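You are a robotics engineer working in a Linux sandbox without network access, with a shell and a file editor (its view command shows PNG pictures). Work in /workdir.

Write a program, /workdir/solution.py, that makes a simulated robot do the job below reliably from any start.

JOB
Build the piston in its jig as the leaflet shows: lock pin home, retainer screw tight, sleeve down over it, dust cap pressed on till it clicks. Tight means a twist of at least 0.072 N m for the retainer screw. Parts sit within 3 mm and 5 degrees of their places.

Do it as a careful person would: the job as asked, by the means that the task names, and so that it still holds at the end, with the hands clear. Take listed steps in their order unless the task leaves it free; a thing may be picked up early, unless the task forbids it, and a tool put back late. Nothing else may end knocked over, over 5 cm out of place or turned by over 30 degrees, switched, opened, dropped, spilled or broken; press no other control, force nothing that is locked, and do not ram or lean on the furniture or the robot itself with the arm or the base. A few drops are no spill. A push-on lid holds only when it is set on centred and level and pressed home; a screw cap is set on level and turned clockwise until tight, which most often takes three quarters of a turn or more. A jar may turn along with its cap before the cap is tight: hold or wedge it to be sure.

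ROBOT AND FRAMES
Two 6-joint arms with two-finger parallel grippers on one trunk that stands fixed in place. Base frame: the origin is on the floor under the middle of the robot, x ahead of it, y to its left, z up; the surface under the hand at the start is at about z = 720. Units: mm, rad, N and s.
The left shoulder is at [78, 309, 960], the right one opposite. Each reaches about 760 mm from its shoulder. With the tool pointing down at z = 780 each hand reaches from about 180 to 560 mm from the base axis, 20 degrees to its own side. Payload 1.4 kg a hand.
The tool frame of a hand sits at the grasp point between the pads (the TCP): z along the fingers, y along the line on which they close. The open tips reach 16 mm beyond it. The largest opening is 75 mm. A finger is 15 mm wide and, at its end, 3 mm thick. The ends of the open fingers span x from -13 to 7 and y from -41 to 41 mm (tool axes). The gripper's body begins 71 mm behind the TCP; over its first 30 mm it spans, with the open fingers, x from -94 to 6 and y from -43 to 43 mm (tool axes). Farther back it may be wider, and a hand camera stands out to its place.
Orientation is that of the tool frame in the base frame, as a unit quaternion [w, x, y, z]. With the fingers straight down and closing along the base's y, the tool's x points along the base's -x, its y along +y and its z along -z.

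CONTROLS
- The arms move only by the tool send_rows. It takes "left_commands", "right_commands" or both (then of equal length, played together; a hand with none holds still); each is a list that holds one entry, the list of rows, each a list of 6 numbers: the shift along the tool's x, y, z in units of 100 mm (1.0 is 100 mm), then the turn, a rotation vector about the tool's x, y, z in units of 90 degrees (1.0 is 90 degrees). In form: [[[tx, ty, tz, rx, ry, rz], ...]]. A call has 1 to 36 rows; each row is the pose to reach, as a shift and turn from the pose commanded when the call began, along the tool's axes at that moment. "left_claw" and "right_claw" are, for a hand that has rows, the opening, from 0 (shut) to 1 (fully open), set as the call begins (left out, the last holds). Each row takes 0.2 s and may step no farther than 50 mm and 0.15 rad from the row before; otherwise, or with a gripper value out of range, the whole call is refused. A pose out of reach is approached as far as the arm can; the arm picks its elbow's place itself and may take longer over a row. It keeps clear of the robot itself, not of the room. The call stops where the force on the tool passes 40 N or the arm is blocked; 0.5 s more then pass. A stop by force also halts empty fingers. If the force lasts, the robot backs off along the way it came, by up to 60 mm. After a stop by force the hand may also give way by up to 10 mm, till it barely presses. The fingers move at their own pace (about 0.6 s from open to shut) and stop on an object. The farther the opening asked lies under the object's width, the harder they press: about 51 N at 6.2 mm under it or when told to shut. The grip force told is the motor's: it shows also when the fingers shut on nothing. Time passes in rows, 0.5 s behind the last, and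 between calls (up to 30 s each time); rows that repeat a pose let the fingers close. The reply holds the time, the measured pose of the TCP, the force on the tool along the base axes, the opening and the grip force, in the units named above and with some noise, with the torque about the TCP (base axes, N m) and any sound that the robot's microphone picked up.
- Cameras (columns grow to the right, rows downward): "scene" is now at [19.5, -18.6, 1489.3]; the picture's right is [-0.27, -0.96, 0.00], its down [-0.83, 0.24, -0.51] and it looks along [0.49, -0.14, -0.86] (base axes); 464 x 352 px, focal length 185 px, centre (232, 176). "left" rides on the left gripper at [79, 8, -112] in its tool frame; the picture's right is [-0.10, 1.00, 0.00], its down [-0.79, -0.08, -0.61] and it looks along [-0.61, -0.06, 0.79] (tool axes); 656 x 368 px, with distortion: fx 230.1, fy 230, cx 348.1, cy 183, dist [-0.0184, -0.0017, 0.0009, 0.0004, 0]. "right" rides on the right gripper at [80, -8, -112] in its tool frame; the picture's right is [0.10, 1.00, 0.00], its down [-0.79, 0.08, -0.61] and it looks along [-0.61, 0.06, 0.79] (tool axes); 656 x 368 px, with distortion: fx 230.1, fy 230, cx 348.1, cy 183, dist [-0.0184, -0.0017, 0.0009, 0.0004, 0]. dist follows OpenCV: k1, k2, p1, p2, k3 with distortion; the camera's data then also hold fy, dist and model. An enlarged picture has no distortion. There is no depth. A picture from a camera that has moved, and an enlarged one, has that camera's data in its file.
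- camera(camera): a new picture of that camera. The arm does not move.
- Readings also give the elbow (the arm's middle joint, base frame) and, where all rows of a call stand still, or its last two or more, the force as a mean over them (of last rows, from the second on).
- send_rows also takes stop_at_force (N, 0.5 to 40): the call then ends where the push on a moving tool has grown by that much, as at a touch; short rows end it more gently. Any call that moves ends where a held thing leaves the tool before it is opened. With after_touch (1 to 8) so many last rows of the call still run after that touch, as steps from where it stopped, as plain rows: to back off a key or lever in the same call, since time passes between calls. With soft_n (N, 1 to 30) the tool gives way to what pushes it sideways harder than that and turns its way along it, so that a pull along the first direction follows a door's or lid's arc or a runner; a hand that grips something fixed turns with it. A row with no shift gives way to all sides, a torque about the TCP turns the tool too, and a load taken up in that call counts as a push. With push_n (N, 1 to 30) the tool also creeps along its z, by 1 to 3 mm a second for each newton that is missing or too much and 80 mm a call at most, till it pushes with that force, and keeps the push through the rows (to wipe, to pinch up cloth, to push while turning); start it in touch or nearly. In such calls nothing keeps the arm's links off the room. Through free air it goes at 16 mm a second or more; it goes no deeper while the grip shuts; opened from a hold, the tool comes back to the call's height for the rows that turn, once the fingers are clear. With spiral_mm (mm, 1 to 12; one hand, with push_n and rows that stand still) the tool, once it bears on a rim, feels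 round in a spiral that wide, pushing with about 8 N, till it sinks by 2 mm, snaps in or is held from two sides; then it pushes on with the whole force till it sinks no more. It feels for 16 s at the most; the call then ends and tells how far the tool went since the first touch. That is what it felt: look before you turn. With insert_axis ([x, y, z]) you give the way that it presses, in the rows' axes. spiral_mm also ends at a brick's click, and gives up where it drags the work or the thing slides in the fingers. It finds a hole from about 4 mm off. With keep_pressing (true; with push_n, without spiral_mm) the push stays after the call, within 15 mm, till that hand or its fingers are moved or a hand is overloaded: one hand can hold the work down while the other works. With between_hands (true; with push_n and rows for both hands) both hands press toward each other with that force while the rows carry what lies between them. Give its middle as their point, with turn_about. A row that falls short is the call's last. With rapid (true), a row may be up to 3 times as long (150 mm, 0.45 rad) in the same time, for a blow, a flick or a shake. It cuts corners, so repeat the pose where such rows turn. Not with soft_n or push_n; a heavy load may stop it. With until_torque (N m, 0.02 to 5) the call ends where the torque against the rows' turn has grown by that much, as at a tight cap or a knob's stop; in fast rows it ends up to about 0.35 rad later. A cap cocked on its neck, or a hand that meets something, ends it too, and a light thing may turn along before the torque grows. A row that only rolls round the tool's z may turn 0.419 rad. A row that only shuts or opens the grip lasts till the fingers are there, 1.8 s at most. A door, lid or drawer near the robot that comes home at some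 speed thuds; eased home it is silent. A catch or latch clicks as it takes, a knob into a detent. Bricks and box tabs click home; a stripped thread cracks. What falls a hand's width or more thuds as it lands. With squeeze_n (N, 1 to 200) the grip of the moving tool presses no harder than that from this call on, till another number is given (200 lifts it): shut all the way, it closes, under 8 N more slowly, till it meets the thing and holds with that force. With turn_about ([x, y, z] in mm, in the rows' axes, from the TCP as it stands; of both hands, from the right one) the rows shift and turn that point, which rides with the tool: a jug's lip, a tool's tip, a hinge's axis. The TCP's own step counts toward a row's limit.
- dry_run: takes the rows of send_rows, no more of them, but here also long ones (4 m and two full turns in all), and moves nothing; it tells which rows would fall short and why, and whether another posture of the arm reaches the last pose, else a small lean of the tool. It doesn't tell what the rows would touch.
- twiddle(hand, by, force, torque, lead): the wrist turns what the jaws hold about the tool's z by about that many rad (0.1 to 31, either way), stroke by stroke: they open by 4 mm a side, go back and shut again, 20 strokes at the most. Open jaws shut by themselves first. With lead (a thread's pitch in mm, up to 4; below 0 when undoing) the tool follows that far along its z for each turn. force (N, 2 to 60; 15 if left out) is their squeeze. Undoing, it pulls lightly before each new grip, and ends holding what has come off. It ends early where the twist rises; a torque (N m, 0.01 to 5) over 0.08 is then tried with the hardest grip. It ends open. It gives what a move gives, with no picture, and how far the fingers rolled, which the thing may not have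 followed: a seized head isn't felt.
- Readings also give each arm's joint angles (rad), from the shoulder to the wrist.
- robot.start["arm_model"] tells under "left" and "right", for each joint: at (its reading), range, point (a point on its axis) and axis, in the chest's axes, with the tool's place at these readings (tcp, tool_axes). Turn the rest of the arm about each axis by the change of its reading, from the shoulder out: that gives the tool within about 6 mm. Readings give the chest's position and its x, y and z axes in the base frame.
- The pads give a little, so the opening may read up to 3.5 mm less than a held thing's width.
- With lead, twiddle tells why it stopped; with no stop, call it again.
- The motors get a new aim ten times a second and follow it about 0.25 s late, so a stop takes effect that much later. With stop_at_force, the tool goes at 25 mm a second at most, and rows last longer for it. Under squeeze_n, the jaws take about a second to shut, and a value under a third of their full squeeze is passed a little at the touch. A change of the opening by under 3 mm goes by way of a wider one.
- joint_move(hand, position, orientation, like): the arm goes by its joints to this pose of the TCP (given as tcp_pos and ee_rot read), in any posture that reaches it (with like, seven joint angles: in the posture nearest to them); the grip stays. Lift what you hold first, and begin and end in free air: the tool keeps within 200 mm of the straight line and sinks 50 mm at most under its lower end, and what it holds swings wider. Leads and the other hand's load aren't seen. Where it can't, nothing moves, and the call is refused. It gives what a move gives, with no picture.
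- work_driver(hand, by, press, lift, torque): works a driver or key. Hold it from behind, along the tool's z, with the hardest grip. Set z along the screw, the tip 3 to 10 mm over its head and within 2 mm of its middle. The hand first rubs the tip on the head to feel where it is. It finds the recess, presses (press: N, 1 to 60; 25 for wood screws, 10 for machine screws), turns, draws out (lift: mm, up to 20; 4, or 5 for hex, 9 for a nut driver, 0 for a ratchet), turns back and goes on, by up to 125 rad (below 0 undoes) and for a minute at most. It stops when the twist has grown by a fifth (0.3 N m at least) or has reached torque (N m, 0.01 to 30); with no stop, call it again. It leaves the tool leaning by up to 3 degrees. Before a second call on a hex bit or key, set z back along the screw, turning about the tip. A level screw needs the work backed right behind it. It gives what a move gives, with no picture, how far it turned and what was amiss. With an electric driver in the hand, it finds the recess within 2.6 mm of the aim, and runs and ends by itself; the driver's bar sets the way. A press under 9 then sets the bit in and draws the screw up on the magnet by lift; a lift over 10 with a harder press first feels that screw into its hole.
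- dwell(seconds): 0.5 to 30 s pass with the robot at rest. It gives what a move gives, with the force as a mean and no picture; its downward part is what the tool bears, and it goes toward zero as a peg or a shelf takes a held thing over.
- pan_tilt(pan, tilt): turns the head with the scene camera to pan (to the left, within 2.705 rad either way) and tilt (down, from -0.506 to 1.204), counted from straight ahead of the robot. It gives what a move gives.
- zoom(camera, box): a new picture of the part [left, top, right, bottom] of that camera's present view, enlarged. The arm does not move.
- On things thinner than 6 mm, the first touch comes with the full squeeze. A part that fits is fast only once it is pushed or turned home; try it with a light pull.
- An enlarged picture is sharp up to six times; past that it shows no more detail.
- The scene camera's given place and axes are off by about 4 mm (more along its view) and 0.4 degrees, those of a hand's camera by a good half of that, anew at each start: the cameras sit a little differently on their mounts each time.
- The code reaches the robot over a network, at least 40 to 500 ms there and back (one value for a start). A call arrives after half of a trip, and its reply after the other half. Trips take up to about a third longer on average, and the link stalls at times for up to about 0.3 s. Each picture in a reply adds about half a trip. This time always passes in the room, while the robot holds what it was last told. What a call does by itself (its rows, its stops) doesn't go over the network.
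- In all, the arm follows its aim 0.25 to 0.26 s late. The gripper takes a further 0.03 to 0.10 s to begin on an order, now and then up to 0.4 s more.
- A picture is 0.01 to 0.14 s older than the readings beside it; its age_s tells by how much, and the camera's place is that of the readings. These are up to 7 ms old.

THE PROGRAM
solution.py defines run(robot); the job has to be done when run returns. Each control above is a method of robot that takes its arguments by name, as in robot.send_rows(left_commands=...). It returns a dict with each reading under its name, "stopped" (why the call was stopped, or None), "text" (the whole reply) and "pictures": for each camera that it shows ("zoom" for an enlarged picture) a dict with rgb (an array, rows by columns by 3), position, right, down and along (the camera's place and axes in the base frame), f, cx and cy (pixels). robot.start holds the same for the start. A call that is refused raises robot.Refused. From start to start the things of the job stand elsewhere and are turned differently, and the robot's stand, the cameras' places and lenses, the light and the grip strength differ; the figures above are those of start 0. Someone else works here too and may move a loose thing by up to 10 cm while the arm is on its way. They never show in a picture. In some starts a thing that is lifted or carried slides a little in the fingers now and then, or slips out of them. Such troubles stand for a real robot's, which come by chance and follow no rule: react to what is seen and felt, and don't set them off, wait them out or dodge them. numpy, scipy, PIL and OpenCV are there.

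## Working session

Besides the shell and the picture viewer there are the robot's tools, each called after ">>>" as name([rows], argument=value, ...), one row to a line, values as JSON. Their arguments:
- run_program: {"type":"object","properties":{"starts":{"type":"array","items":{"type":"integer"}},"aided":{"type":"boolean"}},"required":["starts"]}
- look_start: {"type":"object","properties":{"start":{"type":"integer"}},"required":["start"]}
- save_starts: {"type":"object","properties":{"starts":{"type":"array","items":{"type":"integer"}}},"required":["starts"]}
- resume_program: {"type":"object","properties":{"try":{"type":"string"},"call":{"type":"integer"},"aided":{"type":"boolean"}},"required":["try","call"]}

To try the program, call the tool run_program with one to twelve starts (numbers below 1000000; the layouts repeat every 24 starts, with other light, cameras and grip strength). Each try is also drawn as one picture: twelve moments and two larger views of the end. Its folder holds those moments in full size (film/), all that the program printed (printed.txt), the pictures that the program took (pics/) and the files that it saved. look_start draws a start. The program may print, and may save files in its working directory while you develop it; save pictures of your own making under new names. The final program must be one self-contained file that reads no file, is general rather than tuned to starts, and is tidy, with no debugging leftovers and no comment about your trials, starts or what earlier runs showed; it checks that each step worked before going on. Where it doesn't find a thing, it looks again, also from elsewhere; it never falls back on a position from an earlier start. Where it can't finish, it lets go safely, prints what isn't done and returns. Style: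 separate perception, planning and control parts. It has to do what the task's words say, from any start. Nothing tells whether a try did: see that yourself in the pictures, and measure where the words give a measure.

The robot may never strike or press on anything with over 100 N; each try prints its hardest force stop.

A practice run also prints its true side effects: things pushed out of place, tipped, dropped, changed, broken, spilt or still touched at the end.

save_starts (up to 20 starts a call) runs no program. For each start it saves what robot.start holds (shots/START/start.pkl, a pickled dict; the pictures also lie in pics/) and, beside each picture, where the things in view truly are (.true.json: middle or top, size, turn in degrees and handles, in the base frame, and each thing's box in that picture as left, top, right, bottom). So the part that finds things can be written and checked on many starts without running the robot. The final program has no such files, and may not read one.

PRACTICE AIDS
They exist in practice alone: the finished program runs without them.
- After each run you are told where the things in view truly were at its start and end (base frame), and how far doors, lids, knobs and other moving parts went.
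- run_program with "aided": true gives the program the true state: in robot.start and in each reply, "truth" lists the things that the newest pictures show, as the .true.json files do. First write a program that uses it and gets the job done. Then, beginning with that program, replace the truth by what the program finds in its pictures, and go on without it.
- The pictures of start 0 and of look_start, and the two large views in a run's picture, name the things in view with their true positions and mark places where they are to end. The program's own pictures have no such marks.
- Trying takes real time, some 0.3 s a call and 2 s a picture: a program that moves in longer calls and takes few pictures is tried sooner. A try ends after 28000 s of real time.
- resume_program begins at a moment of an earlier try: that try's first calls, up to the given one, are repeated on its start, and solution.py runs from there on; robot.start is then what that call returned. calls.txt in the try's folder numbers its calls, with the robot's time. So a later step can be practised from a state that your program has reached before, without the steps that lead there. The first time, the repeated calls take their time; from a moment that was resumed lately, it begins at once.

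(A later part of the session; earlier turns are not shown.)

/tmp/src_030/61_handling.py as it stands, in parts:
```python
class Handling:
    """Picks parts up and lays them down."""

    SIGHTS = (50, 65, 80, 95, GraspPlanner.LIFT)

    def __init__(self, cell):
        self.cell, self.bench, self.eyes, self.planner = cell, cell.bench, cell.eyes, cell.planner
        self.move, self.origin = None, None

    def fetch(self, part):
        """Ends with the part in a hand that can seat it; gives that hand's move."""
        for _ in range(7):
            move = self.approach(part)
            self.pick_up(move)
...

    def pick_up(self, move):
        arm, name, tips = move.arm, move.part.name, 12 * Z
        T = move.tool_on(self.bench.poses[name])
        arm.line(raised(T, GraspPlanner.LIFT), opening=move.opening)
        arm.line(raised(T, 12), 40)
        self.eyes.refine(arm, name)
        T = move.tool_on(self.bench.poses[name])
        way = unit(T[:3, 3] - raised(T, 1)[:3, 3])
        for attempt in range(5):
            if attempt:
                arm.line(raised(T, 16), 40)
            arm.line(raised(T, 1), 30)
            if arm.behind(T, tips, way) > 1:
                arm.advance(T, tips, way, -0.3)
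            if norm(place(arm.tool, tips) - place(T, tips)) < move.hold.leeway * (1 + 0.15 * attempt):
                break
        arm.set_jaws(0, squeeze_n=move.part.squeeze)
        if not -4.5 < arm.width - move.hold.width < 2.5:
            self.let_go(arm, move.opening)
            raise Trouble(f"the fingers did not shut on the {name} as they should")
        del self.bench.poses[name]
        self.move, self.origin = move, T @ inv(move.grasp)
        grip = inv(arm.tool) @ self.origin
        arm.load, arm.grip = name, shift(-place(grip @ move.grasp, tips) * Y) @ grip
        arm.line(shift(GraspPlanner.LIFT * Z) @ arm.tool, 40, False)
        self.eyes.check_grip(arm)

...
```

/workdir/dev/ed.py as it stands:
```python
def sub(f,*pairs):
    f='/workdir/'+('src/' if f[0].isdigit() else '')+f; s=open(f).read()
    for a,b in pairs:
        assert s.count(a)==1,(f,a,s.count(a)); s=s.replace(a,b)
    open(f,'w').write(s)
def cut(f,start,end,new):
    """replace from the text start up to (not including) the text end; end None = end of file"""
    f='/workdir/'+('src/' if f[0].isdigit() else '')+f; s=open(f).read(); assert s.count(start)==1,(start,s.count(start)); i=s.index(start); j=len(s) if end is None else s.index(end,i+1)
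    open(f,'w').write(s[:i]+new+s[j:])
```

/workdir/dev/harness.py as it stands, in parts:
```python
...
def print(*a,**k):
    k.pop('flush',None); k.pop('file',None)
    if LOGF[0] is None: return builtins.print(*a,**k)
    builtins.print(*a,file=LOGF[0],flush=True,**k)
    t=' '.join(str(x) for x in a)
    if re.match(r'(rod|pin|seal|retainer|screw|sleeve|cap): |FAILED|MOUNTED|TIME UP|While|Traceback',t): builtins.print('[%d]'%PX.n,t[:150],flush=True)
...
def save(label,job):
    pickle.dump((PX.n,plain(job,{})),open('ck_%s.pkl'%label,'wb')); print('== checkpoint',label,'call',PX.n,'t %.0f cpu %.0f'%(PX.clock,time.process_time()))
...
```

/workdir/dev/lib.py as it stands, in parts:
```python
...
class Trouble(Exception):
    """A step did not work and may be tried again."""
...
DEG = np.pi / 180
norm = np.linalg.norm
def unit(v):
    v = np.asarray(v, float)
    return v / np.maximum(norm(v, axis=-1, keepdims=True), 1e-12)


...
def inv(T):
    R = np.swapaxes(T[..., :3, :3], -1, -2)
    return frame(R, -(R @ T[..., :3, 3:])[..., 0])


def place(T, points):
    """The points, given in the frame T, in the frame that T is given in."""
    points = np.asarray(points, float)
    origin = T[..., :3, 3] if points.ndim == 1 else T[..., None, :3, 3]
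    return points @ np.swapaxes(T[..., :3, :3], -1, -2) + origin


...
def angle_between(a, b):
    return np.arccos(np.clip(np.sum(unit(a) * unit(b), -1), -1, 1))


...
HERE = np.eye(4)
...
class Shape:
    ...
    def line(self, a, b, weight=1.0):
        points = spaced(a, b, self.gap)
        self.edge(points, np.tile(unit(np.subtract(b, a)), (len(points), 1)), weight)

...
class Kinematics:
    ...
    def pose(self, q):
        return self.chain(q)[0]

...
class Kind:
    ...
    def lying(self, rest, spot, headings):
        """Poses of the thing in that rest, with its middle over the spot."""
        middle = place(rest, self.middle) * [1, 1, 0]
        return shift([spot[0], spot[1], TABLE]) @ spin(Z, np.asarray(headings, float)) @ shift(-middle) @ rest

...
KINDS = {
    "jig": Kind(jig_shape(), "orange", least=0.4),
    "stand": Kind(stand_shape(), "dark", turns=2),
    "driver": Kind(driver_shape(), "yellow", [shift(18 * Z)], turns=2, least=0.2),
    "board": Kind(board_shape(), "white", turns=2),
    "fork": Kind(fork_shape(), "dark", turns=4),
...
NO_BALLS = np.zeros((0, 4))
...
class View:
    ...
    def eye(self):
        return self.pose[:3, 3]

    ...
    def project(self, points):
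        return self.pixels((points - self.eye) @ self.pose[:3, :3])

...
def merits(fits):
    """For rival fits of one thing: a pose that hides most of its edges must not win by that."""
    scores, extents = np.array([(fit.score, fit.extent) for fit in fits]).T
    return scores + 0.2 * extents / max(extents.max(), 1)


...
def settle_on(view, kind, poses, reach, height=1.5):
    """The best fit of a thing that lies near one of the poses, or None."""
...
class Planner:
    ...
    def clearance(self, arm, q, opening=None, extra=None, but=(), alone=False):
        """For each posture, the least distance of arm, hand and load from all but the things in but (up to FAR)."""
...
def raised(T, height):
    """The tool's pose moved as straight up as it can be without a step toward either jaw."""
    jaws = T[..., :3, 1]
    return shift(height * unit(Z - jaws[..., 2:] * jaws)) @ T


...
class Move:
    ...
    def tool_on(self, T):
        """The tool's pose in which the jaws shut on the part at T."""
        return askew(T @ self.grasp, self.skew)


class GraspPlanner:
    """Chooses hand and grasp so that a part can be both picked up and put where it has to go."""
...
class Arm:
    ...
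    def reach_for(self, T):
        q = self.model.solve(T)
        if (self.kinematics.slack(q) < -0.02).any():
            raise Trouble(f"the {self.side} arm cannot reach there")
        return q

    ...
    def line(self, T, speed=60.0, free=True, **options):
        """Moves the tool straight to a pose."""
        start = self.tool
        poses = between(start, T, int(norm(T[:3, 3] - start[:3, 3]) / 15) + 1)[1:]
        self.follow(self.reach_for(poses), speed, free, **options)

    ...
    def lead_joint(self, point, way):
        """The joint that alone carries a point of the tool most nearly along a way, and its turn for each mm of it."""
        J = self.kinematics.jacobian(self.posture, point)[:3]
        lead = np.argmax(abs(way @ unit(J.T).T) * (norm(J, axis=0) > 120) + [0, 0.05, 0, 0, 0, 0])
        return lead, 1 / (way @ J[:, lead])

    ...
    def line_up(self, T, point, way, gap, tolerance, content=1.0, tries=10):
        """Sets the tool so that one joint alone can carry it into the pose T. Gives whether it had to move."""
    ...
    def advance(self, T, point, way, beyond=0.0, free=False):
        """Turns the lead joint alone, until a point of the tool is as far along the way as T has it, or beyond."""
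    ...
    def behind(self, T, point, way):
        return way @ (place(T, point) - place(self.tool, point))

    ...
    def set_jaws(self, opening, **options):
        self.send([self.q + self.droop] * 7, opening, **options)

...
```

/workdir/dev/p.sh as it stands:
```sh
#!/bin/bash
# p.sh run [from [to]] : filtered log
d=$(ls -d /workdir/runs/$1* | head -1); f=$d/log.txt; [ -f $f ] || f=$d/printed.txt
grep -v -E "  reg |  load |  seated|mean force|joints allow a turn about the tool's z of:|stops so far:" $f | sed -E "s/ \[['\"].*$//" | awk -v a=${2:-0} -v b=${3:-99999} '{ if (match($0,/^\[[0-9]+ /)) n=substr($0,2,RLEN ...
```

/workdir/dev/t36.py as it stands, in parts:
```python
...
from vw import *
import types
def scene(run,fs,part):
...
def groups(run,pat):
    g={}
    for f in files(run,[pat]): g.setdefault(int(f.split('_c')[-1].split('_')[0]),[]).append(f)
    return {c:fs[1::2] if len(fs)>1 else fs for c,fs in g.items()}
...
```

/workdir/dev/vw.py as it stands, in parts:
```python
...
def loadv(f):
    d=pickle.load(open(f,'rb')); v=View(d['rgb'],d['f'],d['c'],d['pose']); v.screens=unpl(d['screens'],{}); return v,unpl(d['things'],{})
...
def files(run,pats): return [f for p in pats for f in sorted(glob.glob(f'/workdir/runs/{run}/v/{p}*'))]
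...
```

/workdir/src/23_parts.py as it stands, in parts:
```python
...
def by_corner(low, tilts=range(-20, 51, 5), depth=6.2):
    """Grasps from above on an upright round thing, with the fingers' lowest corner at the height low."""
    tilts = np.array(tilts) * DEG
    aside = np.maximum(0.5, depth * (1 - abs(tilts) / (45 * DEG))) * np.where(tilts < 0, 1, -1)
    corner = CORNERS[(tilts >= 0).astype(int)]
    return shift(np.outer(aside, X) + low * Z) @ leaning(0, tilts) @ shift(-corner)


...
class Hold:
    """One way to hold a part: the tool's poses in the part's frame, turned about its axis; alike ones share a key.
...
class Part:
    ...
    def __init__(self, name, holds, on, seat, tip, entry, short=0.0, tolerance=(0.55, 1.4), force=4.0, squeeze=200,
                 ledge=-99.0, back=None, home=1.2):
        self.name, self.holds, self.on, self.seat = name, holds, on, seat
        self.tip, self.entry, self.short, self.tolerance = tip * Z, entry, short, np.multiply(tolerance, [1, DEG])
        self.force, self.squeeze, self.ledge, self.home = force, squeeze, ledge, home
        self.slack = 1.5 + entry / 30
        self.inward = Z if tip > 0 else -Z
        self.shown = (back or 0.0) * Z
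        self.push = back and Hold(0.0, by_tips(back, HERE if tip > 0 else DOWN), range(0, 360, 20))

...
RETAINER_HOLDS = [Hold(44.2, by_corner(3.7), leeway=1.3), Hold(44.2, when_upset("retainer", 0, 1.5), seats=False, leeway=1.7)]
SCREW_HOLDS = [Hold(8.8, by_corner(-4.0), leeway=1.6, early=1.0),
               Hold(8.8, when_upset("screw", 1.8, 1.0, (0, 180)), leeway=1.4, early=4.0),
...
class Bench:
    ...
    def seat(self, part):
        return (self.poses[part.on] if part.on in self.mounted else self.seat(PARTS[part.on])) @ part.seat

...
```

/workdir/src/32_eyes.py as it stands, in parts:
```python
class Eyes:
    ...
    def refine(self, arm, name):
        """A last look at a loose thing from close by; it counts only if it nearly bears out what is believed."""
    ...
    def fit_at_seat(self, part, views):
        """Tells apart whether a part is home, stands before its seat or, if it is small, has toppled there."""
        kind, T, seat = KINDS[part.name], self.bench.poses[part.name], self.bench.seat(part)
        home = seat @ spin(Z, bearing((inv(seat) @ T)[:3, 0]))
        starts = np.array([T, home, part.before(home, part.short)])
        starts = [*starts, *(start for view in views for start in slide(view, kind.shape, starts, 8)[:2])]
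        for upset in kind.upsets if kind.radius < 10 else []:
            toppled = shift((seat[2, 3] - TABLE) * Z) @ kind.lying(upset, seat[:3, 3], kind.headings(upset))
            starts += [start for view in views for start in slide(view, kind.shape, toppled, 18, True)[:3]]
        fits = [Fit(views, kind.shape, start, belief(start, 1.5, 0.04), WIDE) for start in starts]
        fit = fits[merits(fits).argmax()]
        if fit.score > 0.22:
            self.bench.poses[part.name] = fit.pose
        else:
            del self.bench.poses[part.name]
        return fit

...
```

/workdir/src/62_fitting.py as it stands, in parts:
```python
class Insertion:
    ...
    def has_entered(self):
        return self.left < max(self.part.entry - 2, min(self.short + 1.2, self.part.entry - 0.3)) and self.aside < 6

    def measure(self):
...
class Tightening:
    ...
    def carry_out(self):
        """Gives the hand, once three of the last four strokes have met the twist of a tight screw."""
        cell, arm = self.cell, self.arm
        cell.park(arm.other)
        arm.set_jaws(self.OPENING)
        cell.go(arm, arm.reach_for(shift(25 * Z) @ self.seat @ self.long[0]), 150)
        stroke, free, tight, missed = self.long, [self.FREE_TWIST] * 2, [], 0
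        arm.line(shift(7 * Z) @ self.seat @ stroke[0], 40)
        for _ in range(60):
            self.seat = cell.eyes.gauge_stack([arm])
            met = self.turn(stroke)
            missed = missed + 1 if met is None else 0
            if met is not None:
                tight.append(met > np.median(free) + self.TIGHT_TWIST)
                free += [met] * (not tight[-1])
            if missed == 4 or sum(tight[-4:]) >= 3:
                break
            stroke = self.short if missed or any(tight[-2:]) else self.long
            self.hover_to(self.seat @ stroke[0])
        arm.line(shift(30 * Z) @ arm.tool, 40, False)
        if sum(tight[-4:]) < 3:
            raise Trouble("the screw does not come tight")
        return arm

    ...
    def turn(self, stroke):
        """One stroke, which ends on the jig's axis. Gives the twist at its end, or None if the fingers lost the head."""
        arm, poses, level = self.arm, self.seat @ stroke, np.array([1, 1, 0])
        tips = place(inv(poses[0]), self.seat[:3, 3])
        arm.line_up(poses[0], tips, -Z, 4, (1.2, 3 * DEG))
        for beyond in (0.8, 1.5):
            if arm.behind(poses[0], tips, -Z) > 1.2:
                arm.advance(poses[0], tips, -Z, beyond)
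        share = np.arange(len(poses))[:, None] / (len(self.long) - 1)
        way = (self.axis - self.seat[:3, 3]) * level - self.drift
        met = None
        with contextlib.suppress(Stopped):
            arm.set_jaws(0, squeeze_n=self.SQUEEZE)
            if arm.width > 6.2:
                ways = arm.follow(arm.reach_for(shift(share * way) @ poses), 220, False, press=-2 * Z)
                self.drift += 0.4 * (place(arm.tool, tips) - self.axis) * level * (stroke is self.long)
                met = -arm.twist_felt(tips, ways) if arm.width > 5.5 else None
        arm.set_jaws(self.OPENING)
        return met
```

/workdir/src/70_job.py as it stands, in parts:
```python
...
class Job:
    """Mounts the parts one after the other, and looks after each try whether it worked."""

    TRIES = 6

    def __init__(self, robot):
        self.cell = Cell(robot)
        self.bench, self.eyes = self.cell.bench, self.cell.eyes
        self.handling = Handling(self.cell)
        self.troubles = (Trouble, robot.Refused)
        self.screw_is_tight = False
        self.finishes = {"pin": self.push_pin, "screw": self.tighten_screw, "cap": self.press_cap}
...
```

```bash
cd /workdir/dev; python3 - <<'EOF'
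from ed import *
cut('61_handling.py',"    def pick_up(self, move):","        arm.set_jaws(0, squeeze_n=move.part.squeeze)",'''    def reach_in(self, move, T):
        """Brings the open fingers round a part; where a straight move misses, one joint alone carries them in."""
        arm, leeway = move.arm, move.hold.leeway
        way = unit(T[:3, 3] - raised(T, 1)[:3, 3])
        lead, rate = arm.lead_joint(self.TIPS, way)
        arc = arm.reach_for(T) - np.outer(np.linspace(0, 13, 7), np.eye(6)[lead] * rate)
        room = self.planner.clearance(arm, arc, extra=NO_BALLS, alone=True)
        for attempt in range(7):
            if attempt:
                arm.line(raised(T, 14), 40)
            if attempt and room.min() > -0.3 and room[-1] > 4:
                arm.line_up(T, self.TIPS, way, 13, (leeway / 2, 2 * DEG))
            else:
                arm.line(raised(T, 1), 30)
            for _ in range(2):
                if arm.behind(T, self.TIPS, way) > 1:
                    arm.advance(T, self.TIPS, way, -0.3)
            if norm(place(arm.tool, self.TIPS) - place(T, self.TIPS)) < leeway * (1 + 0.12 * attempt):
                return
        raise Trouble(f"the fingers do not get round the {move.part.name}")

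    def pick_up(self, move):
        arm, name = move.arm, move.part.name
        T = move.tool_on(self.bench.poses[name])
        arm.line(raised(T, GraspPlanner.LIFT), opening=move.opening)
        arm.line(raised(T, 12), 40)
        self.eyes.refine(arm, name)
        T = move.tool_on(self.bench.poses[name])
        self.reach_in(move, T)
''')
sub('61_handling.py',("    SIGHTS = (50, 65, 80, 95, GraspPlanner.LIFT)\n","    SIGHTS = (50, 65, 80, 95, GraspPlanner.LIFT)\n    TIPS = 12 * Z\n"),
("place(grip @ move.grasp, tips) * Y","place(grip @ move.grasp, self.TIPS) * Y"))
sub('23_parts.py',("self.slack = 1.5 + entry / 30","self.slack = 2.2 + entry / 40"),
("Hold(8.8, by_corner(-4.0), leeway=1.6, early=1.0)","Hold(8.8, by_corner(-4.5), leeway=1.8, early=1.5)"))
sub('62_fitting.py',("""        return self.left < max(self.part.entry - 2, min(self.short + 1.2, self.part.entry - 0.3)) and self.aside < 6
""","""        entry = self.part.entry
        return self.left < max(entry - min(2, entry / 4), min(self.short + 1.2, entry - 0.3)) and self.aside < 3 + entry / 20
"""),
("if missed == 4 or sum","if missed == 2 or sum"),
("            if arm.width > 6.2:\n","            if 6.2 < arm.width < 9.8:\n"))
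sub('32_eyes.py',("""        fit = fits[merits(fits).argmax()]
        if fit.score > 0.22:""","""        leans = np.array([angle_between(fit.pose[:3, 2], seat[:3, 2]) for fit in fits])
        fit = fits[np.argmax(merits(fits) - 0.5 * np.minimum(leans, 0.1))]
        if fit.score > 0.22:"""))
sub('70_job.py',("TRIES = 6","TRIES = 8"))
EOF
grep -n "def cut" -A10 ed.py; sed -n 48,75p ../src/61_handling.py
sed -i "s/int(f.split('_c')\[-1\].split('_')\[0\])/int(os.path.basename(f).split('_')[1][1:])/; s/^import types/import types,os/" t36.py; cd ..; python3 build.py lib; cd dev;  (python3 t36.py 26,27,29,30,32,35 cap done > /tmp/o1.txt 2>&1 &  python3 t36.py 25,26,27,29,30,31,32,35 pin done > /tmp/o2.txt 2>&1; wait); cat /tmp/o1.txt /tmp/o2.txt | sed -E 's/prior .* old/old/' | cut -c1-130
```

```text
6:def cut(f,start,end,new):
7-    """replace from the text start up to (not including) the text end; end None = end of file"""
8-    f='/workdir/'+('src/' if f[0].isdigit() else '')+f; s=open(f).read(); assert s.count(start)==1,(start,s.count(start)); i=s.index(start); j=len(s) if end is None else s.index(end,i+1)
9-    open(f,'w').write(s[:i]+new+s[j:])
        self.cell.go(arm, above[np.minimum(self.planner.clearance(arm, above), 7).argmax()])

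    def reach_in(self, move, T):
        """Brings the open fingers round a part; where a straight move misses, one joint alone carries them in."""
        arm, leeway = move.arm, move.hold.leeway
        way = unit(T[:3, 3] - raised(T, 1)[:3, 3])
        lead, rate = arm.lead_joint(self.TIPS, way)
        arc = arm.reach_for(T) - np.outer(np.linspace(0, 13, 7), np.eye(6)[lead] * rate)
        room = self.planner.clearance(arm, arc, extra=NO_BALLS, alone=True)
        for attempt in range(7):
            if attempt:
                arm.line(raised(T, 14), 40)
            if attempt and room.min() > -0.3 and room[-1] > 4:
                arm.line_up(T, self.TIPS, way, 13, (leeway / 2, 2 * DEG))
            else:
                arm.line(raised(T, 1), 30)
            for _ in range(2):
                if arm.behind(T, self.TIPS, way) > 1:
                    arm.advance(T, self.TIPS, way, -0.3)
            if norm(place(arm.tool, self.TIPS) - place(T, self.TIPS)) < leeway * (1 + 0.12 * attempt):
                return
        raise Trouble(f"the fingers do not get round the {move.part.name}")

    def pick_up(self, move):
        arm, name = move.arm, move.part.name
        T = move.tool_on(self.bench.poses[name])
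        arm.line(raised(T, GraspPlanner.LIFT), opening=move.opening)
        arm.line(raised(T, 12), 40)
26 685 stack [-0.2  0.4] 0.52 old [0.2 0.2 1.7] [-1.  1.] NEW [0.2 0.2 1.7] [-1.  1.] sc 0.43 ext 99
26 709 stack [0.3 0.2] 0.49 old [-0.5  0.2  0.9] [-1.  0.] NEW [-0.4  0.1  0.6] [-1.  1.] sc 0.35 ext 69
27 683 stack [-0.1  0.1] 0.50 old [0.4 0.3 2.4] [-0. -0.] NEW [0.2 0.2 2.5] [-0. -0.] sc 0.43 ext 87
27 710 stack [0.4 0.1] 0.60 old [0.2 0.4 0.5] [ 0. -0.] NEW [0.2 0.4 0.5] [ 0. -0.] sc 0.40 ext 69
29 651 stack [ 0.6 -0. ] 0.61 old [ 0.6 -0.   1.6] [0. 0.] NEW [ 0.6 -0.   1.6] [0. 0.] sc 0.41 ext 86
29 672 stack [ 0.5 -0.1] 0.59 old [-0.1 -0.   0.7] [1. 0.] NEW [0.1 0.1 0.4] [-0.  1.] sc 0.38 ext 88
30 728 stack [ 0.  -0.2] 0.50 old [-0.3  0.1  1. ] [-1. -1.] NEW [-0.2  0.1  1. ] [-1. -1.] sc 0.39 ext 95
30 750 stack [0.3 0.3] 0.58 old [-0.2 -0.1 -0.2] [-0.  0.] NEW [-0.2 -0.1 -0.2] [-0.  0.] sc 0.44 ext 107
32 764 stack [ 0.2 -0.5] 0.60 old [ 0.3 -0.5  1.8] [-0. -0.] NEW [ 0.3 -0.6  1.8] [ 0. -0.] sc 0.41 ext 83
32 787 stack [0. 0.] 0.39 old [-0.5 -0.2  0.7] [1. 0.] NEW [-0.5 -0.2  0.7] [1. 0.] sc 0.36 ext 74
35 893 stack [ 0.6 -0.2] 0.55 old [ 0.3 -0.1  2.1] [-0.  0.] NEW [ 0.3 -0.1  2.1] [-0.  0.] sc 0.45 ext 98
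35 918 stack [-0.7 -0.9] 0.54 old [-0.   0.1  0.5] [1. 1.] NEW [-0.1 -0.   0.4] [1. 1.] sc 0.44 ext 95
25 196 stack [0. 0.] None old [ -0.3   0.1 -19.7] [-2.  0.] NEW [ -0.  -1. -20.] [-1. -1.] sc 0.36 ext 38
25 222 stack [0. 0.] None old [ 0.8 -2.1 -0.1] [ 1. -1.] NEW [ 0.6 -3.8 -0.1] [ 0. -3.] sc 0.39 ext 36
26 169 stack [0. 0.] None old [  2.3  -0.8 -20.5] [ 1. -1.] NEW [  2.1  -0.8 -20.5] [ 1. -1.] sc 0.34 ext 25
26 193 stack [0. 0.] None old [ 1.  -2.8  0. ] [ 1. -2.] NEW [ 1.2 -3.5  0. ] [ 1. -3.] sc 0.44 ext 51
27 153 stack [0. 0.] None old [  3.5   1.2 -21.3] [2. 1.] NEW [  3.2   1.1 -21.3] [2. 1.] sc 0.39 ext 33
27 179 stack [0. 0.] None old [ 0.4  0.6 -0.4] [-0.  0.] NEW [ 0.2  1.2 -0.5] [-0.  1.] sc 0.35 ext 31
29 157 stack [0. 0.] None old [ -0.6  -1.1 -22.5] [-2. -0.] NEW [ -0.9  -0.9 -22.5] [-2.  0.] sc 0.40 ext 49
29 185 stack [0. 0.] None old [ 0.7 -2.4 -0.2] [ 0. -1.] NEW [ 0.6 -2.6 -0.2] [ 0. -2.] sc 0.43 ext 48
30 203 stack [0. 0.] None old [  2.5  -0.4 -20.6] [ 1. -1.] NEW [  2.3  -0.7 -20.6] [ 1. -1.] sc 0.38 ext 32
30 230 stack [0. 0.] None old [ 0.3  1.5 -0.4] [0. 1.] NEW [ 0.2  1.9 -0.4] [0. 1.] sc 0.40 ext 33
31 171 stack [0. 0.] None old [ -1.6  -0.8 -22.4] [-3. -1.] NEW [ -1.7  -0.8 -22.4] [-3. -1.] sc 0.37 ext 42
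31 197 stack [0. 0.] None old [ 1.1 -1.2 -1.6] [ 1. -1.] NEW [ 1.1 -2.2 -1.6] [ 1. -2.] sc 0.38 ext 32
31 228 stack [0. 0.] None old [ 0.2 -2.2 -0.3] [-0. -2.] NEW [ 0.1 -2.8 -0.4] [-0. -2.] sc 0.27 ext 21
32 226 stack [0. 0.] None old [  0.1  -0.1 -25.5] [-2.  1.] NEW [ -0.2   0.4 -25.3] [-2.  1.] sc 0.35 ext 35
32 256 stack [0. 0.] None old [ 1.2 -0.6  0. ] [ 1. -0.] NEW [-0.4 -2.7 -0.1] [-1. -2.] sc 0.35 ext 30
35 198 stack [0. 0.] None old [ -0.5  -1.9 -22. ] [-2. -1.] NEW [ -1.   -2.  -22.1] [-2. -1.] sc 0.41 ext 38
35 226 stack [0. 0.] None old [ 1.8 -1.7 -0.1] [ 1. -1.] NEW [-2.7 -0.2 -0. ] [-3.  0.] sc 0.46 ext 43
```

```bash
cd /workdir; grep -n -E "^sleeve: |^pin: " runs/030_start27/printed.txt runs/030_start32/printed.txt runs/030_start26/printed.txt | cut -c1-170; W=165 X="lean|line |jaws" dev/p.sh 030_start27 509 650
```

```text
runs/030_start27/printed.txt:400:sleeve: the sleeve is not to be found
runs/030_start27/printed.txt:428:sleeve: the fingers did not shut on the sleeve as they should
runs/030_start32/printed.txt:471:sleeve: the sleeve slipped out of the fingers
runs/030_start32/printed.txt:475:sleeve: no hand can get at the sleeve
runs/030_start32/printed.txt:491:sleeve: the sleeve slipped out of the fingers
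runs/030_start26/printed.txt:456:sleeve: the sleeve slipped out of the fingers
[512 1273s] examine sleeve left  None at [321.83  58.6  746.37] [-0. -0.  1.] moved [0. 0. 0.] turn [0. 0. 0.] dz -0.0 scores [0.1]
[519 1278s] likely sleeve [[229.0, 46.0, 747.0]]
[521 1294s] examine sleeve left {'fallen': True} 0.52 at [228.84  45.66 747.6 ] [ 0.05 -0.01  1.  ] moved [-0.36 -0.06  0.84] turn [ 0.81  3.37 -1.78] dz 0.8 scores 
[521 1294s] choose sleeve left hold 0 seat cost 4.6 spare 15 skew 0 tilt -22 slope 1 | tilt -20 slope 0
[523 1306s] examine sleeve left  None at [228.84  45.66 747.6 ] [ 0.05 -0.01  1.  ] moved [0. 0. 0.] turn [0. 0. 0.] dz -1.3 scores [0.19]
[530 1312s] likely sleeve [[229.0, 46.0, 746.0], [482.0, 16.0, 749.0]]
[533 1330s] examine sleeve right {'fallen': True} 0.45 at [229.38  47.89 746.1 ] [0. 0. 1.] moved [ 0.05  2.1  -0.12] turn [-0.01  0.18 -4.45] dz -1.5 scores [0.45 0
[533 1330s] choose sleeve left hold 0 seat cost 5.2 spare 15 skew 0 tilt -20 slope 0 | tilt -20 slope 0
[536 1349s] examine sleeve left  None at [229.38  47.89 746.1 ] [0. 0. 1.] moved [0. 0. 0.] turn [0. 0. 0.] dz -0.1 scores [0.2]
[543 1354s] likely sleeve [[232.0, 47.0, 746.0], [482.0, 16.0, 749.0]]
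[545 1370s] examine sleeve left {'fallen': True} 0.55 at [226.79  44.2  750.26] [0.16 0.02 0.99] moved [-4.86 -2.41  4.01] turn [-1.09  9.28 -0.3 ] dz 2.7 scores [0.
[545 1370s] choose sleeve left hold 0 seat cost 4.0 spare 15 skew 0 tilt -16 slope 8 | tilt -9 slope 0
[547 1381s] examine sleeve left  0.34 at [224.59  45.18 749.2 ] [0.16 0.01 0.99] moved [-2.2   0.98 -1.06] turn [-0.9   0.11 -7.25] dz 1.3 scores [0.34 0.26]
[547 1381s] choose sleeve left hold 0 seat cost 4.0 spare 15 skew 0 tilt -16 slope 8 | tilt -9 slope 0
[549 1384s] examine sleeve left  0.45 at [227.38  44.89 749.2 ] [0.07 0.04 1.  ] moved [ 2.79 -0.29  0.  ] turn [ 0.6  -5.02 18.82] dz -0.6 scores [0.45 0.42]
sleeve: the sleeve is not to be found
[556 1390s] likely sleeve [[229.0, 46.0, 746.0]]
[558 1407s] examine sleeve right {'fallen': True} 0.74 at [229.6   48.06 746.1 ] [-0. -0. -1.] moved [ 0.27  2.27 -0.1 ] turn [  -6.79 -179.75   -0.04] dz 2.8 scores
[558 1407s] choose sleeve left hold 1 LAY cost 7.2 spare 17 skew 0 tilt -42 slope 0 | tilt 50 slope 0
[561 1427s] examine sleeve left  0.3 at [228.05  47.1  746.23] [-0. -0. -1.] moved [-1.55 -0.96  0.13] turn [-0.02  0.09 -0.04] dz -7.2 scores [0.3]
[564 1431s] refine sleeve score 0.28 seen 1.00 moved [0. 0. 0.] turn [0. 0. 0.] dz -0.3
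[574 1459s] choose sleeve right hold 0 seat cost 4.4 spare 15 skew 0 tilt -42 slope 0 | tilt 44 slope 0
[577 1472s] examine sleeve right  0.52 at [ 320.74 -225.26  748.76] [ 0.51 -0.86 -0.07] moved [ 0.74 -5.26  0.  ] turn [5.13 3.11 0.46] dz -3.2 scores [0.52 0.18]
[577 1472s] choose sleeve right hold 0 seat cost 5.0 spare 15 skew 0 tilt -43 slope 0 | tilt 49 slope 0
[579 1475s] examine sleeve right  0.51 at [ 321.03 -226.61  748.76] [ 0.5  -0.86 -0.04] moved [ 0.29 -1.36  0.  ] turn [-2.16  0.88 -0.23] dz -0.7 scores [0.51 0.18]
[582 1480s] refine sleeve score 0.45 seen 1.00 moved [0.28 0.66 0.  ] turn [ 0.18  0.11 -0.15] dz -0.8
[584 1484s] advance (-0.3,) off [-2.38 -0.46 -1.64] rot [ 0.04  0.78 -0.32]
sleeve: the fingers did not shut on the sleeve as they should
[595 1498s] likely sleeve [[320.0, -227.0, 749.0]]
[597 1513s] examine sleeve right {'fallen': True} 0.62 at [ 319.36 -225.21  748.76] [-0.48  0.88  0.04] moved [-0.82  2.07 -0.06] turn [ 1.78 -0.77 -0.07] dz 0.6 sco
[597 1513s] choose sleeve right hold 0 seat cost 4.8 spare 15 skew 0 tilt -42 slope 1 | tilt 44 slope 0
[600 1529s] examine sleeve right  0.55 at [ 319.92 -227.88  748.76] [-0.48  0.88  0.02] moved [ 0.56 -2.67  0.  ] turn [-0.09 -1.74  0.14] dz 0.5 scores [0.55 0.19]
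[603 1536s] refine sleeve score 0.54 seen 1.00 moved [ 0.18 -0.39  0.  ] turn [ 0.02  0.02 -0.38] dz -0.9
[605 1541s] advance (-0.3,) off [1.48 2.4  2.02] rot [-0.01 -0.44  0.62]
[616 1568s] measure sleeve tip [-6.94 -3.22 44.95] axis [1.25 1.25] spin 19.7
[621 1586s] line_up True lead 1 miss [-0.42 -0.58 -0.23  0.29  0.2   0.25]
[625 1586s] measure sleeve tip [ 1.57  1.13 43.03] axis [-0.46 -0.14] spin 19.7
[625 1586s] line_up False lead 1 miss [ 0.42 -0.89 -0.59  0.05 -0.04  0.29]
[626 1591s] advance (1.0,) off [-0.38  1.03  2.5 ] rot [-0.19  0.2  -0.21]
[627 1593s] advance (3.0,) off [0.24 1.14 1.71] rot [-0.19  0.15 -0.27]
[633 1604s] feed None left 0.9
[638 1606s] measure sleeve tip [1.32 0.65 1.01] axis [-0.05 -0.3 ] spin 19.9
[645 1615s] inspect sleeve score 0.55 edges 0.56 worst 0.53 col 0.96 [ 1.42  0.28  0.65 -0.19 -0.09 19.86] misfit [0.65 1.45 0.21]
== checkpoint sleeve call 645 t 1615 cpu 292
== real 1928
[645 1615s] choose cap left hold 0 seat cost 2.8 spare 17 skew 0 tilt 35 slope 0 | tilt 35 slope 0
[648 1632s] examine cap left  0.62 at [636.  121.8 728.7] [0. 0. 1.] moved [-0.86 -1.04  0.  ] turn [-0.15  0.1  -0.05] dz 1.2 scores [0.62]
```

```bash
cd /workdir/dev; ls ../runs/030_start27/v | grep -E "sleeve" | tr '\n' ' '; grep -n "def sleeve_shape" -A8 ../src/21_things.py; cat vw.py | head -50
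```

```text
136_c512_ex_sleeve_l.pkl 137_c519_likely_sleeve.pkl 138_c521_st_sleeve_l.pkl 139_c523_ex_sleeve_l.pkl 140_c530_likely_sleeve.pkl 141_c533_st_sleeve_r.pkl 142_c536_ex_sleeve_l.pkl 143_c543_likely_sleeve.pkl 144_c545_st_sleeve_l.pkl 145_c547_ex_sleeve_l.pkl 146_c549_ex_sleeve_l.pkl 147_c556_likely_sleeve.pkl 148_c558_st_sleeve_r.pkl 149_c561_ex_sleeve_l.pkl 150_c564_rf_sleeve_l.pkl 151_c568_grip_sleeve_l.pkl 152_c570_grip_sleeve_l.pkl 153_c577_ex_sleeve_r.pkl 154_c579_ex_sleeve_r.pkl 155_c582_rf_sleeve_r.pkl 156_c595_likely_sleeve.pkl 157_c597_st_sleeve_r.pkl 158_c600_ex_sleeve_r.pkl 159_c603_rf_sleeve_r.pkl 160_c610_grip_sleeve_r.pkl 161_c616_me_sleeve_r.pkl 162_c616_me_sleeve_r.pkl 163_c616_me_sleeve_l.pkl 164_c616_me_sleeve_l.pkl 165_c625_me_sleeve_r.pkl 166_c625_me_sleeve_r.pkl 167_c625_me_sleeve_l.pkl 168_c625_me_sleeve_l.pkl 169_c638_me_sleeve_r.pkl 170_c638_me_sleeve_r.pkl 171_c638_me_sleeve_l.pkl 172_c638_me_sleeve_l.pkl 173_c645_done_sleeve_r.pkl 174_c645_done_sleeve_r.pkl 175_c645_done_sleeve_l.pkl 176_c645_done_sleeve_l.pkl 87:def sleeve_shape(body=27.8, flange=29.6, height=52.2, under=48.7, mouth=27.1, bore=25.0):
88-    s = Shape(2.5)
89-    s.drum(body, 0, under, "dark", rims=(1, 0), bore=25)
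90-    s.drum(flange, under, height, rims=(0.5, 1))
91-    s.circle(mouth, height)
92-    s.circle(bore, 0)
93-    return s
94-
95-
"""python3 vw.py rundir pattern... [-c cols] [-s scale] [-n no overlay]  -> /tmp/a.png"""
from dv import *
import sys,lib
Shape.tubes=[]
def unpl(p,memo):
    k=p[0]
    if k=='shape': return KINDS[p[1]].shape
    if k=='dict': return {a:unpl(b,memo) for a,b in p[1].items()}
    if k in('list','tuple'): return (list if k=='list' else tuple)(unpl(v,memo) for v in p[1])
    if k=='ref': return memo[p[1]]
    if k=='proxy': return None
    if k=='view': return View(*p[1:])
    if k=='obj':
        o=memo[p[2]]=object.__new__(getattr(lib,p[1])); vars(o).update(unpl(p[3],memo)); return o
    return p[1]
def loadv(f):
    d=pickle.load(open(f,'rb')); v=View(d['rgb'],d['f'],d['c'],d['pose']); v.screens=unpl(d['screens'],{}); return v,unpl(d['things'],{})
def loadck(f): return unpl(pickle.load(open(f,'rb'))[1],{})
def files(run,pats): return [f for p in pats for f in sorted(glob.glob(f'/workdir/runs/{run}/v/{p}*'))]
if __name__=='__main__':
    a=sys.argv[1:]; o={'-c':2,'-s':1.}
    for k in o:
        if k in a: i=a.index(k); o[k]=type(o[k])(a[i+1]); del a[i:i+2]
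    no='-n' in a; crop='-k' in a; a=[x for x in a if x not in('-n','-k')]; ims=[]
    for f in files(a[0],a[1:]):
        v,th=loadv(f); print(f.split('/')[-1],end=' ')
        if crop:
            ims.append(draw(v,th,o['-s'],True) if not no else draw(v,th,o['-s'],True))
        else: ims.append(draw(v,[] if no else th,o['-s'],False))
    if crop: sheet(ims,cols=o['-c'],size=1300//o['-c'])
    else: mont(ims,'/tmp/a.png',o['-c'])
```

```bash
cd /workdir/dev; python3 vw.py 030_start27 138_ 139_ 141_ 142_ 144_ 145_ 148_ 149_ 153_ 155_ 157_ 158_ -c 6 -s 2 -k; ls ../runs/030_start27/; grep -i -n "sleeve" ../runs/030_start27/printed.txt | tail -3 | cut -c1-400
```

```text
138_c521_st_sleeve_l.pkl 139_c523_ex_sleeve_l.pkl 141_c533_st_sleeve_r.pkl 142_c536_ex_sleeve_l.pkl 144_c545_st_sleeve_l.pkl 145_c547_ex_sleeve_l.pkl 148_c558_st_sleeve_r.pkl 149_c561_ex_sleeve_l.pkl 153_c577_ex_sleeve_r.pkl 155_c582_rf_sleeve_r.pkl 157_c597_st_sleeve_r.pkl 158_c600_ex_sleeve_r.pkl calls.txt
ck_cap.pkl
ck_pin.pkl
ck_retainer.pkl
ck_rod.pkl
ck_screw.pkl
ck_seal.pkl
ck_sleeve.pkl
ck_woken.pkl
film
film.png
lag.txt
pics
printed.txt
solution.py
v
496:[669 1675s]   seated sleeve edges [0.68 0.37] at [ 0.29 -0.19 57.69] axis [-0.1  0.1 57.3]
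504:[676 1686s]   seated sleeve edges [0.57 0.35] at [-0.15 -0.7  57.82] axis [-0.1  0.1 57.3]
534:MOUNTED ['jig', 'rod', 'pin', 'seal', 'retainer', 'screw', 'sleeve', 'cap'] t 1787
```

View /tmp/a.png

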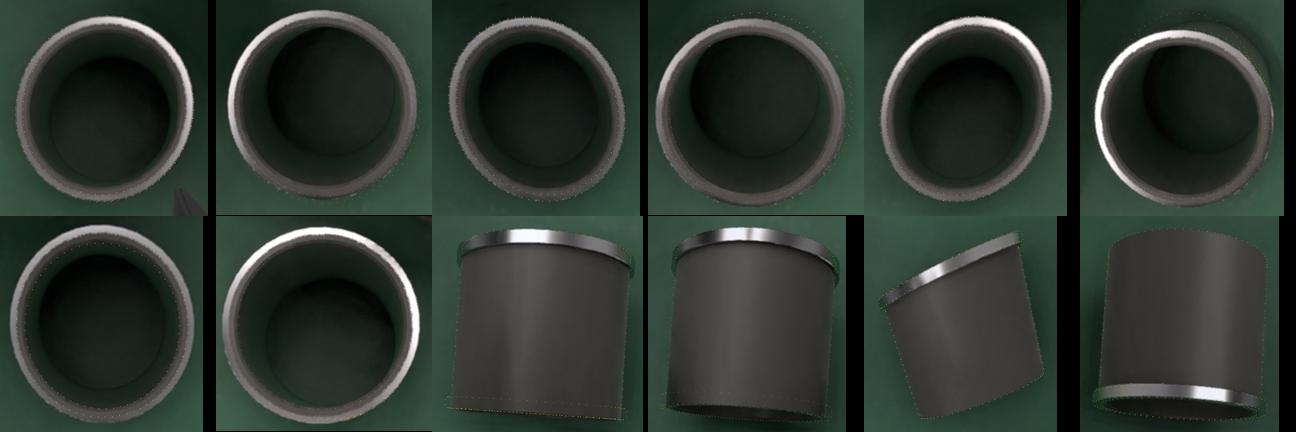

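```bash
cd /workdir/dev; python3 vw.py 030_start27 139_ 141_ 148_ -c 3 -s 2 -k; sed -n 1,134p ../src/20_shapes.py | grep -v '^\s*$' | sed -n 30,120p
```

```text
139_c523_ex_sleeve_l.pkl 141_c533_st_sleeve_r.pkl 148_c558_st_sleeve_r.pkl         square = b ** 2 - a * ((points[:, :2] ** 2).sum(1) - self.radius ** 2)
        t = (np.outer([-1, 1], np.sqrt(abs(square))) - b) / a
        heights = points[:, 2] + t * ways[:, 2]
        return (square > 0) & ((t > 0) & (heights > self.bottom) & (heights < self.top)).any(0)
class Prism:
    """A box whose upright edges are rounded, up to a cylinder; it is what the hands keep clear of."""
    def __init__(self, pose, half, corner=0.0):
        self.pose, self.half, self.corner = pose, np.asarray(half, float), corner
    def moved(self, T):
        return Prism(T @ self.pose, self.half, self.corner)
    def distance(self, points):
        out = abs((points - self.pose[:3, 3]) @ self.pose[:3, :3]) - self.half + [self.corner, self.corner, 0]
        side = norm(np.maximum(out[..., :2], 0), axis=-1) + np.minimum(out[..., :2].max(-1), 0) - self.corner
        return np.hypot(np.maximum(side, 0), np.maximum(out[..., 2], 0)) + np.minimum(np.maximum(side, out[..., 2]), 0)
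class Shape:
    """The edges, coloured surfaces and solid bodies of a thing, in its own frame."""
    def __init__(self, gap=2.0):
        self.gap = gap
        self.edge_rows = np.zeros((0, 7))
        self.spots, self.spot_colours = np.zeros((0, 3)), []
        self.skin = np.zeros((0, 3))
        self.walls, self.hulls, self.tubes, self.prisms = [], [], [], []
    def edge(self, points, ways, weight):
        if weight:
            self.edge_rows = np.vstack([self.edge_rows, np.c_[points, ways, np.full(len(points), weight)]])
    def line(self, a, b, weight=1.0):
        points = spaced(a, b, self.gap)
        self.edge(points, np.tile(unit(np.subtract(b, a)), (len(points), 1)), weight)
    def circle(self, radius, z, weight=1.0, T=HERE, arc=(0, 2 * np.pi)):
        points = ring(radius, z, max(10, round(radius * (arc[1] - arc[0]) / self.gap)), arc)
        self.edge(place(T, points), unit(np.cross(Z, points)) @ T[:3, :3].T, weight)
    def paint(self, colour, points):
        if colour:
            self.spots = np.vstack([self.spots, points])
            self.spot_colours += [colour] * len(points)
    def drum(self, radius, bottom, top, colour=None, rims=(1, 1), T=HERE, bore=0.0, opaque=True):
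        self.circle(radius, bottom, rims[0], T)
        self.circle(radius, top, rims[1], T)
        self.walls.append((radius, spaced(bottom, top, self.gap), T))
        rims = np.vstack([ring(radius, bottom, 24), ring(radius, top, 24)])
        if opaque:
            self.hulls.append(Hull(place(T, rims)))
        self.prisms.append(Prism(T @ shift((bottom + top) / 2 * Z), [radius, radius, (top - bottom) / 2], radius))
        count = max(6, round(radius / self.gap))
        side = np.vstack([ring(radius, z, count) for z in spaced(bottom, top, 5 * self.gap)])
        ends = [ring(r, z, count) for r in spaced(bore, radius, 5 * self.gap) for z in (bottom, top)]
        self.paint(colour, place(T, np.vstack([side] + ends * opaque)))
        self.skin = np.vstack([self.skin, place(T, np.vstack([rims[::2], side[::2]]))])
    def block(self, low, high, colour=None, corner=0.0, weights=(1, 1, 1)):
        """weights: of the lower, the upright and the upper edges."""
        low, high = np.array(low, float), np.array(high, float)
        corners = np.array(list(itertools.product(*zip(low, high))))
        for a, b in itertools.combinations(corners, 2):
            if np.count_nonzero(a - b) == 1:
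                trim = unit(b - a) * max(corner, 1) * (a[2] == b[2])
                self.line(a + trim, b - trim, weights[1 if a[2] != b[2] else 0 if a[2] == low[2] else 2])
        self.hulls.append(Hull(corners))
        self.prisms.append(Prism(shift((low + high) / 2), (high - low) / 2, corner))
        steps = np.array(list(itertools.product([0, 0.2, 0.5, 0.8, 1], repeat=3)))
        self.paint(colour, low + steps[(steps % 1 == 0).sum(1) == 1] * (high - low))
        self.skin = np.vstack([self.skin, low + steps[(steps % 1 == 0).sum(1) > 1] * (high - low)])
    def edges(self, eye):
        """Rows of point, direction and weight, with the outlines of the round bodies as seen from eye."""
        rows = [self.edge_rows]
        for radius, heights, T in self.walls:
            local = (eye - T[:3, 3]) @ T[:3, :3]
            away = max(np.hypot(local[0], local[1]), 1e-6)
            for a in bearing(local) + np.array([-1, 1]) * np.arccos(min(1, radius / away)):
                points = place(T, [radius * np.cos(a), radius * np.sin(a), 0]) + heights[:, None] * T[:3, 2]
                rows.append(np.c_[points, np.tile(np.r_[T[:3, 2], away > 1.05 * radius], (len(points), 1))])
        return np.vstack(rows)
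    def hides(self, eye, points):
        hidden = np.zeros(len(points), bool)
        for body in self.hulls + self.tubes:
            hidden |= body.hides(eye, points)
        return hidden
```

View /tmp/a.png

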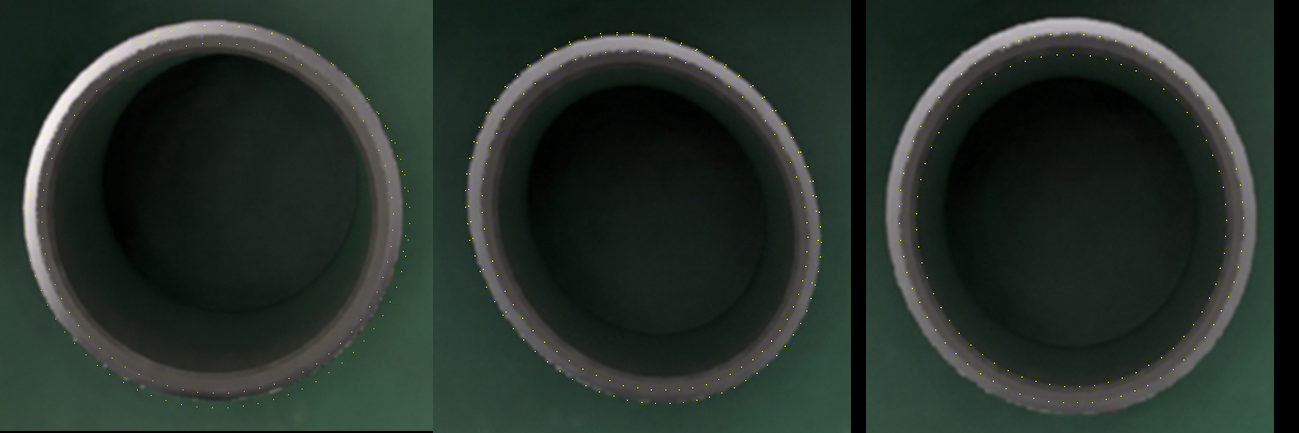

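```bash
cd /workdir/dev; sed -n 14,42p ../src/20_shapes.py; grep -n "tubes\|opaque" ../src/*.py | grep -v "^../src/20"; grep -n "def settle_on" -A22 ../src/31_find.py; grep -n "def seal_shape" -A34 ../src/21_things.py
```

```text
def spaced(a, b, gap):
    count = max(2, round(norm(np.subtract(b, a)) / gap))
    return np.linspace(a, b, 2 * count + 1)[1::2]


class Hull:
    """A convex body that blocks the view."""

    def __init__(self, corners, shrink=0.35):
        self.corners = np.asarray(corners, float)
        planes = np.unique(ConvexHull(self.corners).equations.round(5), axis=0)
        self.normals, self.offsets = planes[:, :3], planes[:, 3] + shrink

    def hides(self, eye, points):
        a, b = self.normals @ eye + self.offsets, points @ self.normals.T + self.offsets
        t = a / np.where(abs(a - b) < 1e-9, 1e-9, a - b)
        enters, leaves = np.where((a > 0) & (b <= 0), t, 0).max(1), np.where((a <= 0) & (b > 0), t, 1).min(1)
        return (enters < leaves) & ~((a > 0) & (b > 0)).any(1)


class Tube:
    """A thin wall round the z axis that blocks the view."""

    def __init__(self, radius, bottom, top):
        self.radius, self.bottom, self.top = radius, bottom, top

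    def hides(self, eye, points):
        ways = eye - points
        a, b = (ways[:, :2] ** 2).sum(1) + 1e-9, (ways[:, :2] * points[:, :2]).sum(1)
../src/21_things.py:58:    s.drum(outer, bevel, height, "brown", rims=(0, 1), opaque=False)
../src/21_things.py:62:    s.tubes.append(Tube((outer + inner) / 2, bevel + 0.4, height - 0.5))
36:def settle_on(view, kind, poses, reach, height=1.5):
37-    """The best fit of a thing that lies near one of the poses, or None."""
38-    middle = place(poses[0], kind.middle)
39-    view = view.around(middle, kind.radius + reach + 10)
40-    best = None
41-    if view is not None:
42-        for T in slide(view, kind.shape, poses, reach, True)[:4]:
43-            lean = 0.012 if abs(T[2, 2]) > 0.99 else 0.12
44-            prior = belief(T, np.array([8, 8, height]), np.array([lean, lean, 0.15]), kind.middle)
45-            fit = Fit([view], kind.shape, T, prior, WIDE if view.focal > 3 * view.depth(middle) else NEAR)
46-            if best is None or fit.score > best.score:
47-                best = fit
48-    return best
49-
50-
51-def tumbled(view, kind, middle, reach):
52-    """Fits of a thing that may lie any way round near a point, as after a fall against another thing."""
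53-    view = view.around(middle, kind.radius + reach + 10)
54-    if view is None:
55-        return []
56-    n, roll = grid(np.arange(110), np.arange(0, 180, 30 if kind.turns else 180) * DEG)
57-    poses = spin(Z, 2.4 * n) @ spin(Y, np.arccos(1 - (n + 0.5) / 55)) @ spin(Z, roll) @ shift(-kind.middle)
58-    poses = shift(view.at_height(view.project(middle), (TABLE + 2 - kind.lowest(poses))[:, None])) @ poses
56:def seal_shape(outer=24.3, inner=22.65, height=6.9, hole=10.4, floor=2.25, foot=24.1, bevel=0.75):
57-    s = Shape()
58-    s.drum(outer, bevel, height, "brown", rims=(0, 1), opaque=False)
59-    for radius, z in ((foot, bevel), (hole, bevel), (hole, floor), (inner, height - 0.1)):
60-        s.circle(radius, z)
61-    s.hulls.append(Hull(np.vstack([ring(foot, bevel, 24), ring(foot, floor, 24)])))
62-    s.tubes.append(Tube((outer + inner) / 2, bevel + 0.4, height - 0.5))
63-    s.paint("brown", np.vstack([ring(r, z, 16) for r in (13, 19) for z in (bevel, floor)]))
64-    s.skin = np.vstack([s.skin, ring(foot - bevel, 0, 12)])
65-    return s
66-
67-
68-def retainer_shape(radius=22.1, low=0.65, high=7.25, top=7.8, groove=12.95, hole=3.75, recess=11.4):
69-    s = Shape()
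70-    s.drum(radius, low, high, "grey", bore=5)
71-    s.circle(groove, top, 0.7)
72-    s.circle(hole, top, 2)
73-    s.circle(recess, -0.3, 1.5)
74-    return s
75-
76-
77-def screw_shape(shank=2.42, length=11.4, head=4.4, rim=3.0, crown=3.64, top=3.95, recess=2.8):
78-    """From the underside of the head, z toward the recess."""
79-    s = Shape(0.7)
80-    s.drum(shank, -length, 0, "metal", rims=(1, 0))
81-    s.drum(head, 0, rim, "metal")
82-    s.circle(crown, top, 0.5)
83-    s.circle(recess, top, 0.5)
84-    return s
85-
86-
87-def sleeve_shape(body=27.8, flange=29.6, height=52.2, under=48.7, mouth=27.1, bore=25.0):
88-    s = Shape(2.5)
89-    s.drum(body, 0, under, "dark", rims=(1, 0), bore=25)
90-    s.drum(flange, under, height, rims=(0.5, 1))
```

```bash
cd /workdir/dev; cat > t38.py <<'EOF'
from vw import *
import cv2
ims=[]
for run,pat in [('030_start27','141_'),('030_start27','139_'),('030_start27','148_'),('030_start29','*ex_sleeve'),('030_start35','*rf_sleeve'),('030_start26','*ex_sleeve')]:
    f=files(run,[pat])[0]; v,th=loadv(f); k=KINDS['sleeve']; T=th[0][1]; m=place(T,k.middle)
    fit=settle_on(v,k,k.lying(HERE,m,[0]),12,height=4); T=fit.pose
    print(f[-24:],'sc %.2f edges %.2f seen %.2f col %.2f'%(fit.score,fit.edges,fit.seen,fit.colour),T[:3,3].round(1),'eye',place(inv(T),v.eye).round())
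    # strength of circles r,z on the far side (inner wall)
    e=place(inv(T),v.eye); a0=np.arctan2(e[1],e[0])+np.pi
    rs=np.arange(23,30.5,.1); zs=np.arange(44,54,.2); M=np.zeros((len(zs),len(rs)))
    g=cv2.GaussianBlur(v.image,(0,0),0.5); 
    an=a0+np.linspace(-1.7,1.7,60)
    for i,z in enumerate(zs):
        P=np.stack([np.outer(rs,np.cos(an)),np.outer(rs,np.sin(an)),np.full((len(rs),len(an)),z)],-1)
        uv=v.project(place(T,P.reshape(-1,3))).reshape(len(rs),len(an),2).astype(np.float32)
        p=cv2.remap(g,uv,None,cv2.INTER_LINEAR); M[i,1:]=norm(np.diff(p,axis=0),axis=2).mean(1)
    ims.append(cv2.resize(np.uint8(np.clip(M[::-1]/M.max()*1.5,0,1)*255),None,fx=5,fy=6,interpolation=0))
Image.fromarray(np.vstack([np.hstack(ims[:3]),np.hstack(ims[3:])])).save('/tmp/a.png')
EOF
python3 t38.py
```

```text
141_c533_st_sleeve_r.pkl sc 0.21 edges 0.30 seen 1.00 col 0.50 [227.   48.5 719.5] eye [-11.   0. 240.]
139_c523_ex_sleeve_l.pkl sc 0.19 edges 0.27 seen 1.00 col 0.50 [226.5  46.2 720.3] eye [ -0.  27. 238.]
148_c558_st_sleeve_r.pkl sc 0.18 edges 0.26 seen 1.00 col 0.50 [227.9  46.8 720. ] eye [ -7.   2. 252.]
168_c555_ex_sleeve_r.pkl sc 0.30 edges 0.32 seen 1.00 col 0.92 [399.7 117.4 716.7] eye [-65. -92. 185.]
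251_c722_rf_sleeve_l.pkl sc 0.61 edges 0.63 seen 1.00 col 0.94 [533.1 215.5 720.5] eye [-131.   42.  100.]
170_c553_ex_sleeve_l.pkl sc 0.71 edges 0.72 seen 1.00 col 0.98 [542.  285.8 719.3] eye [-141.   -8.  144.]
```

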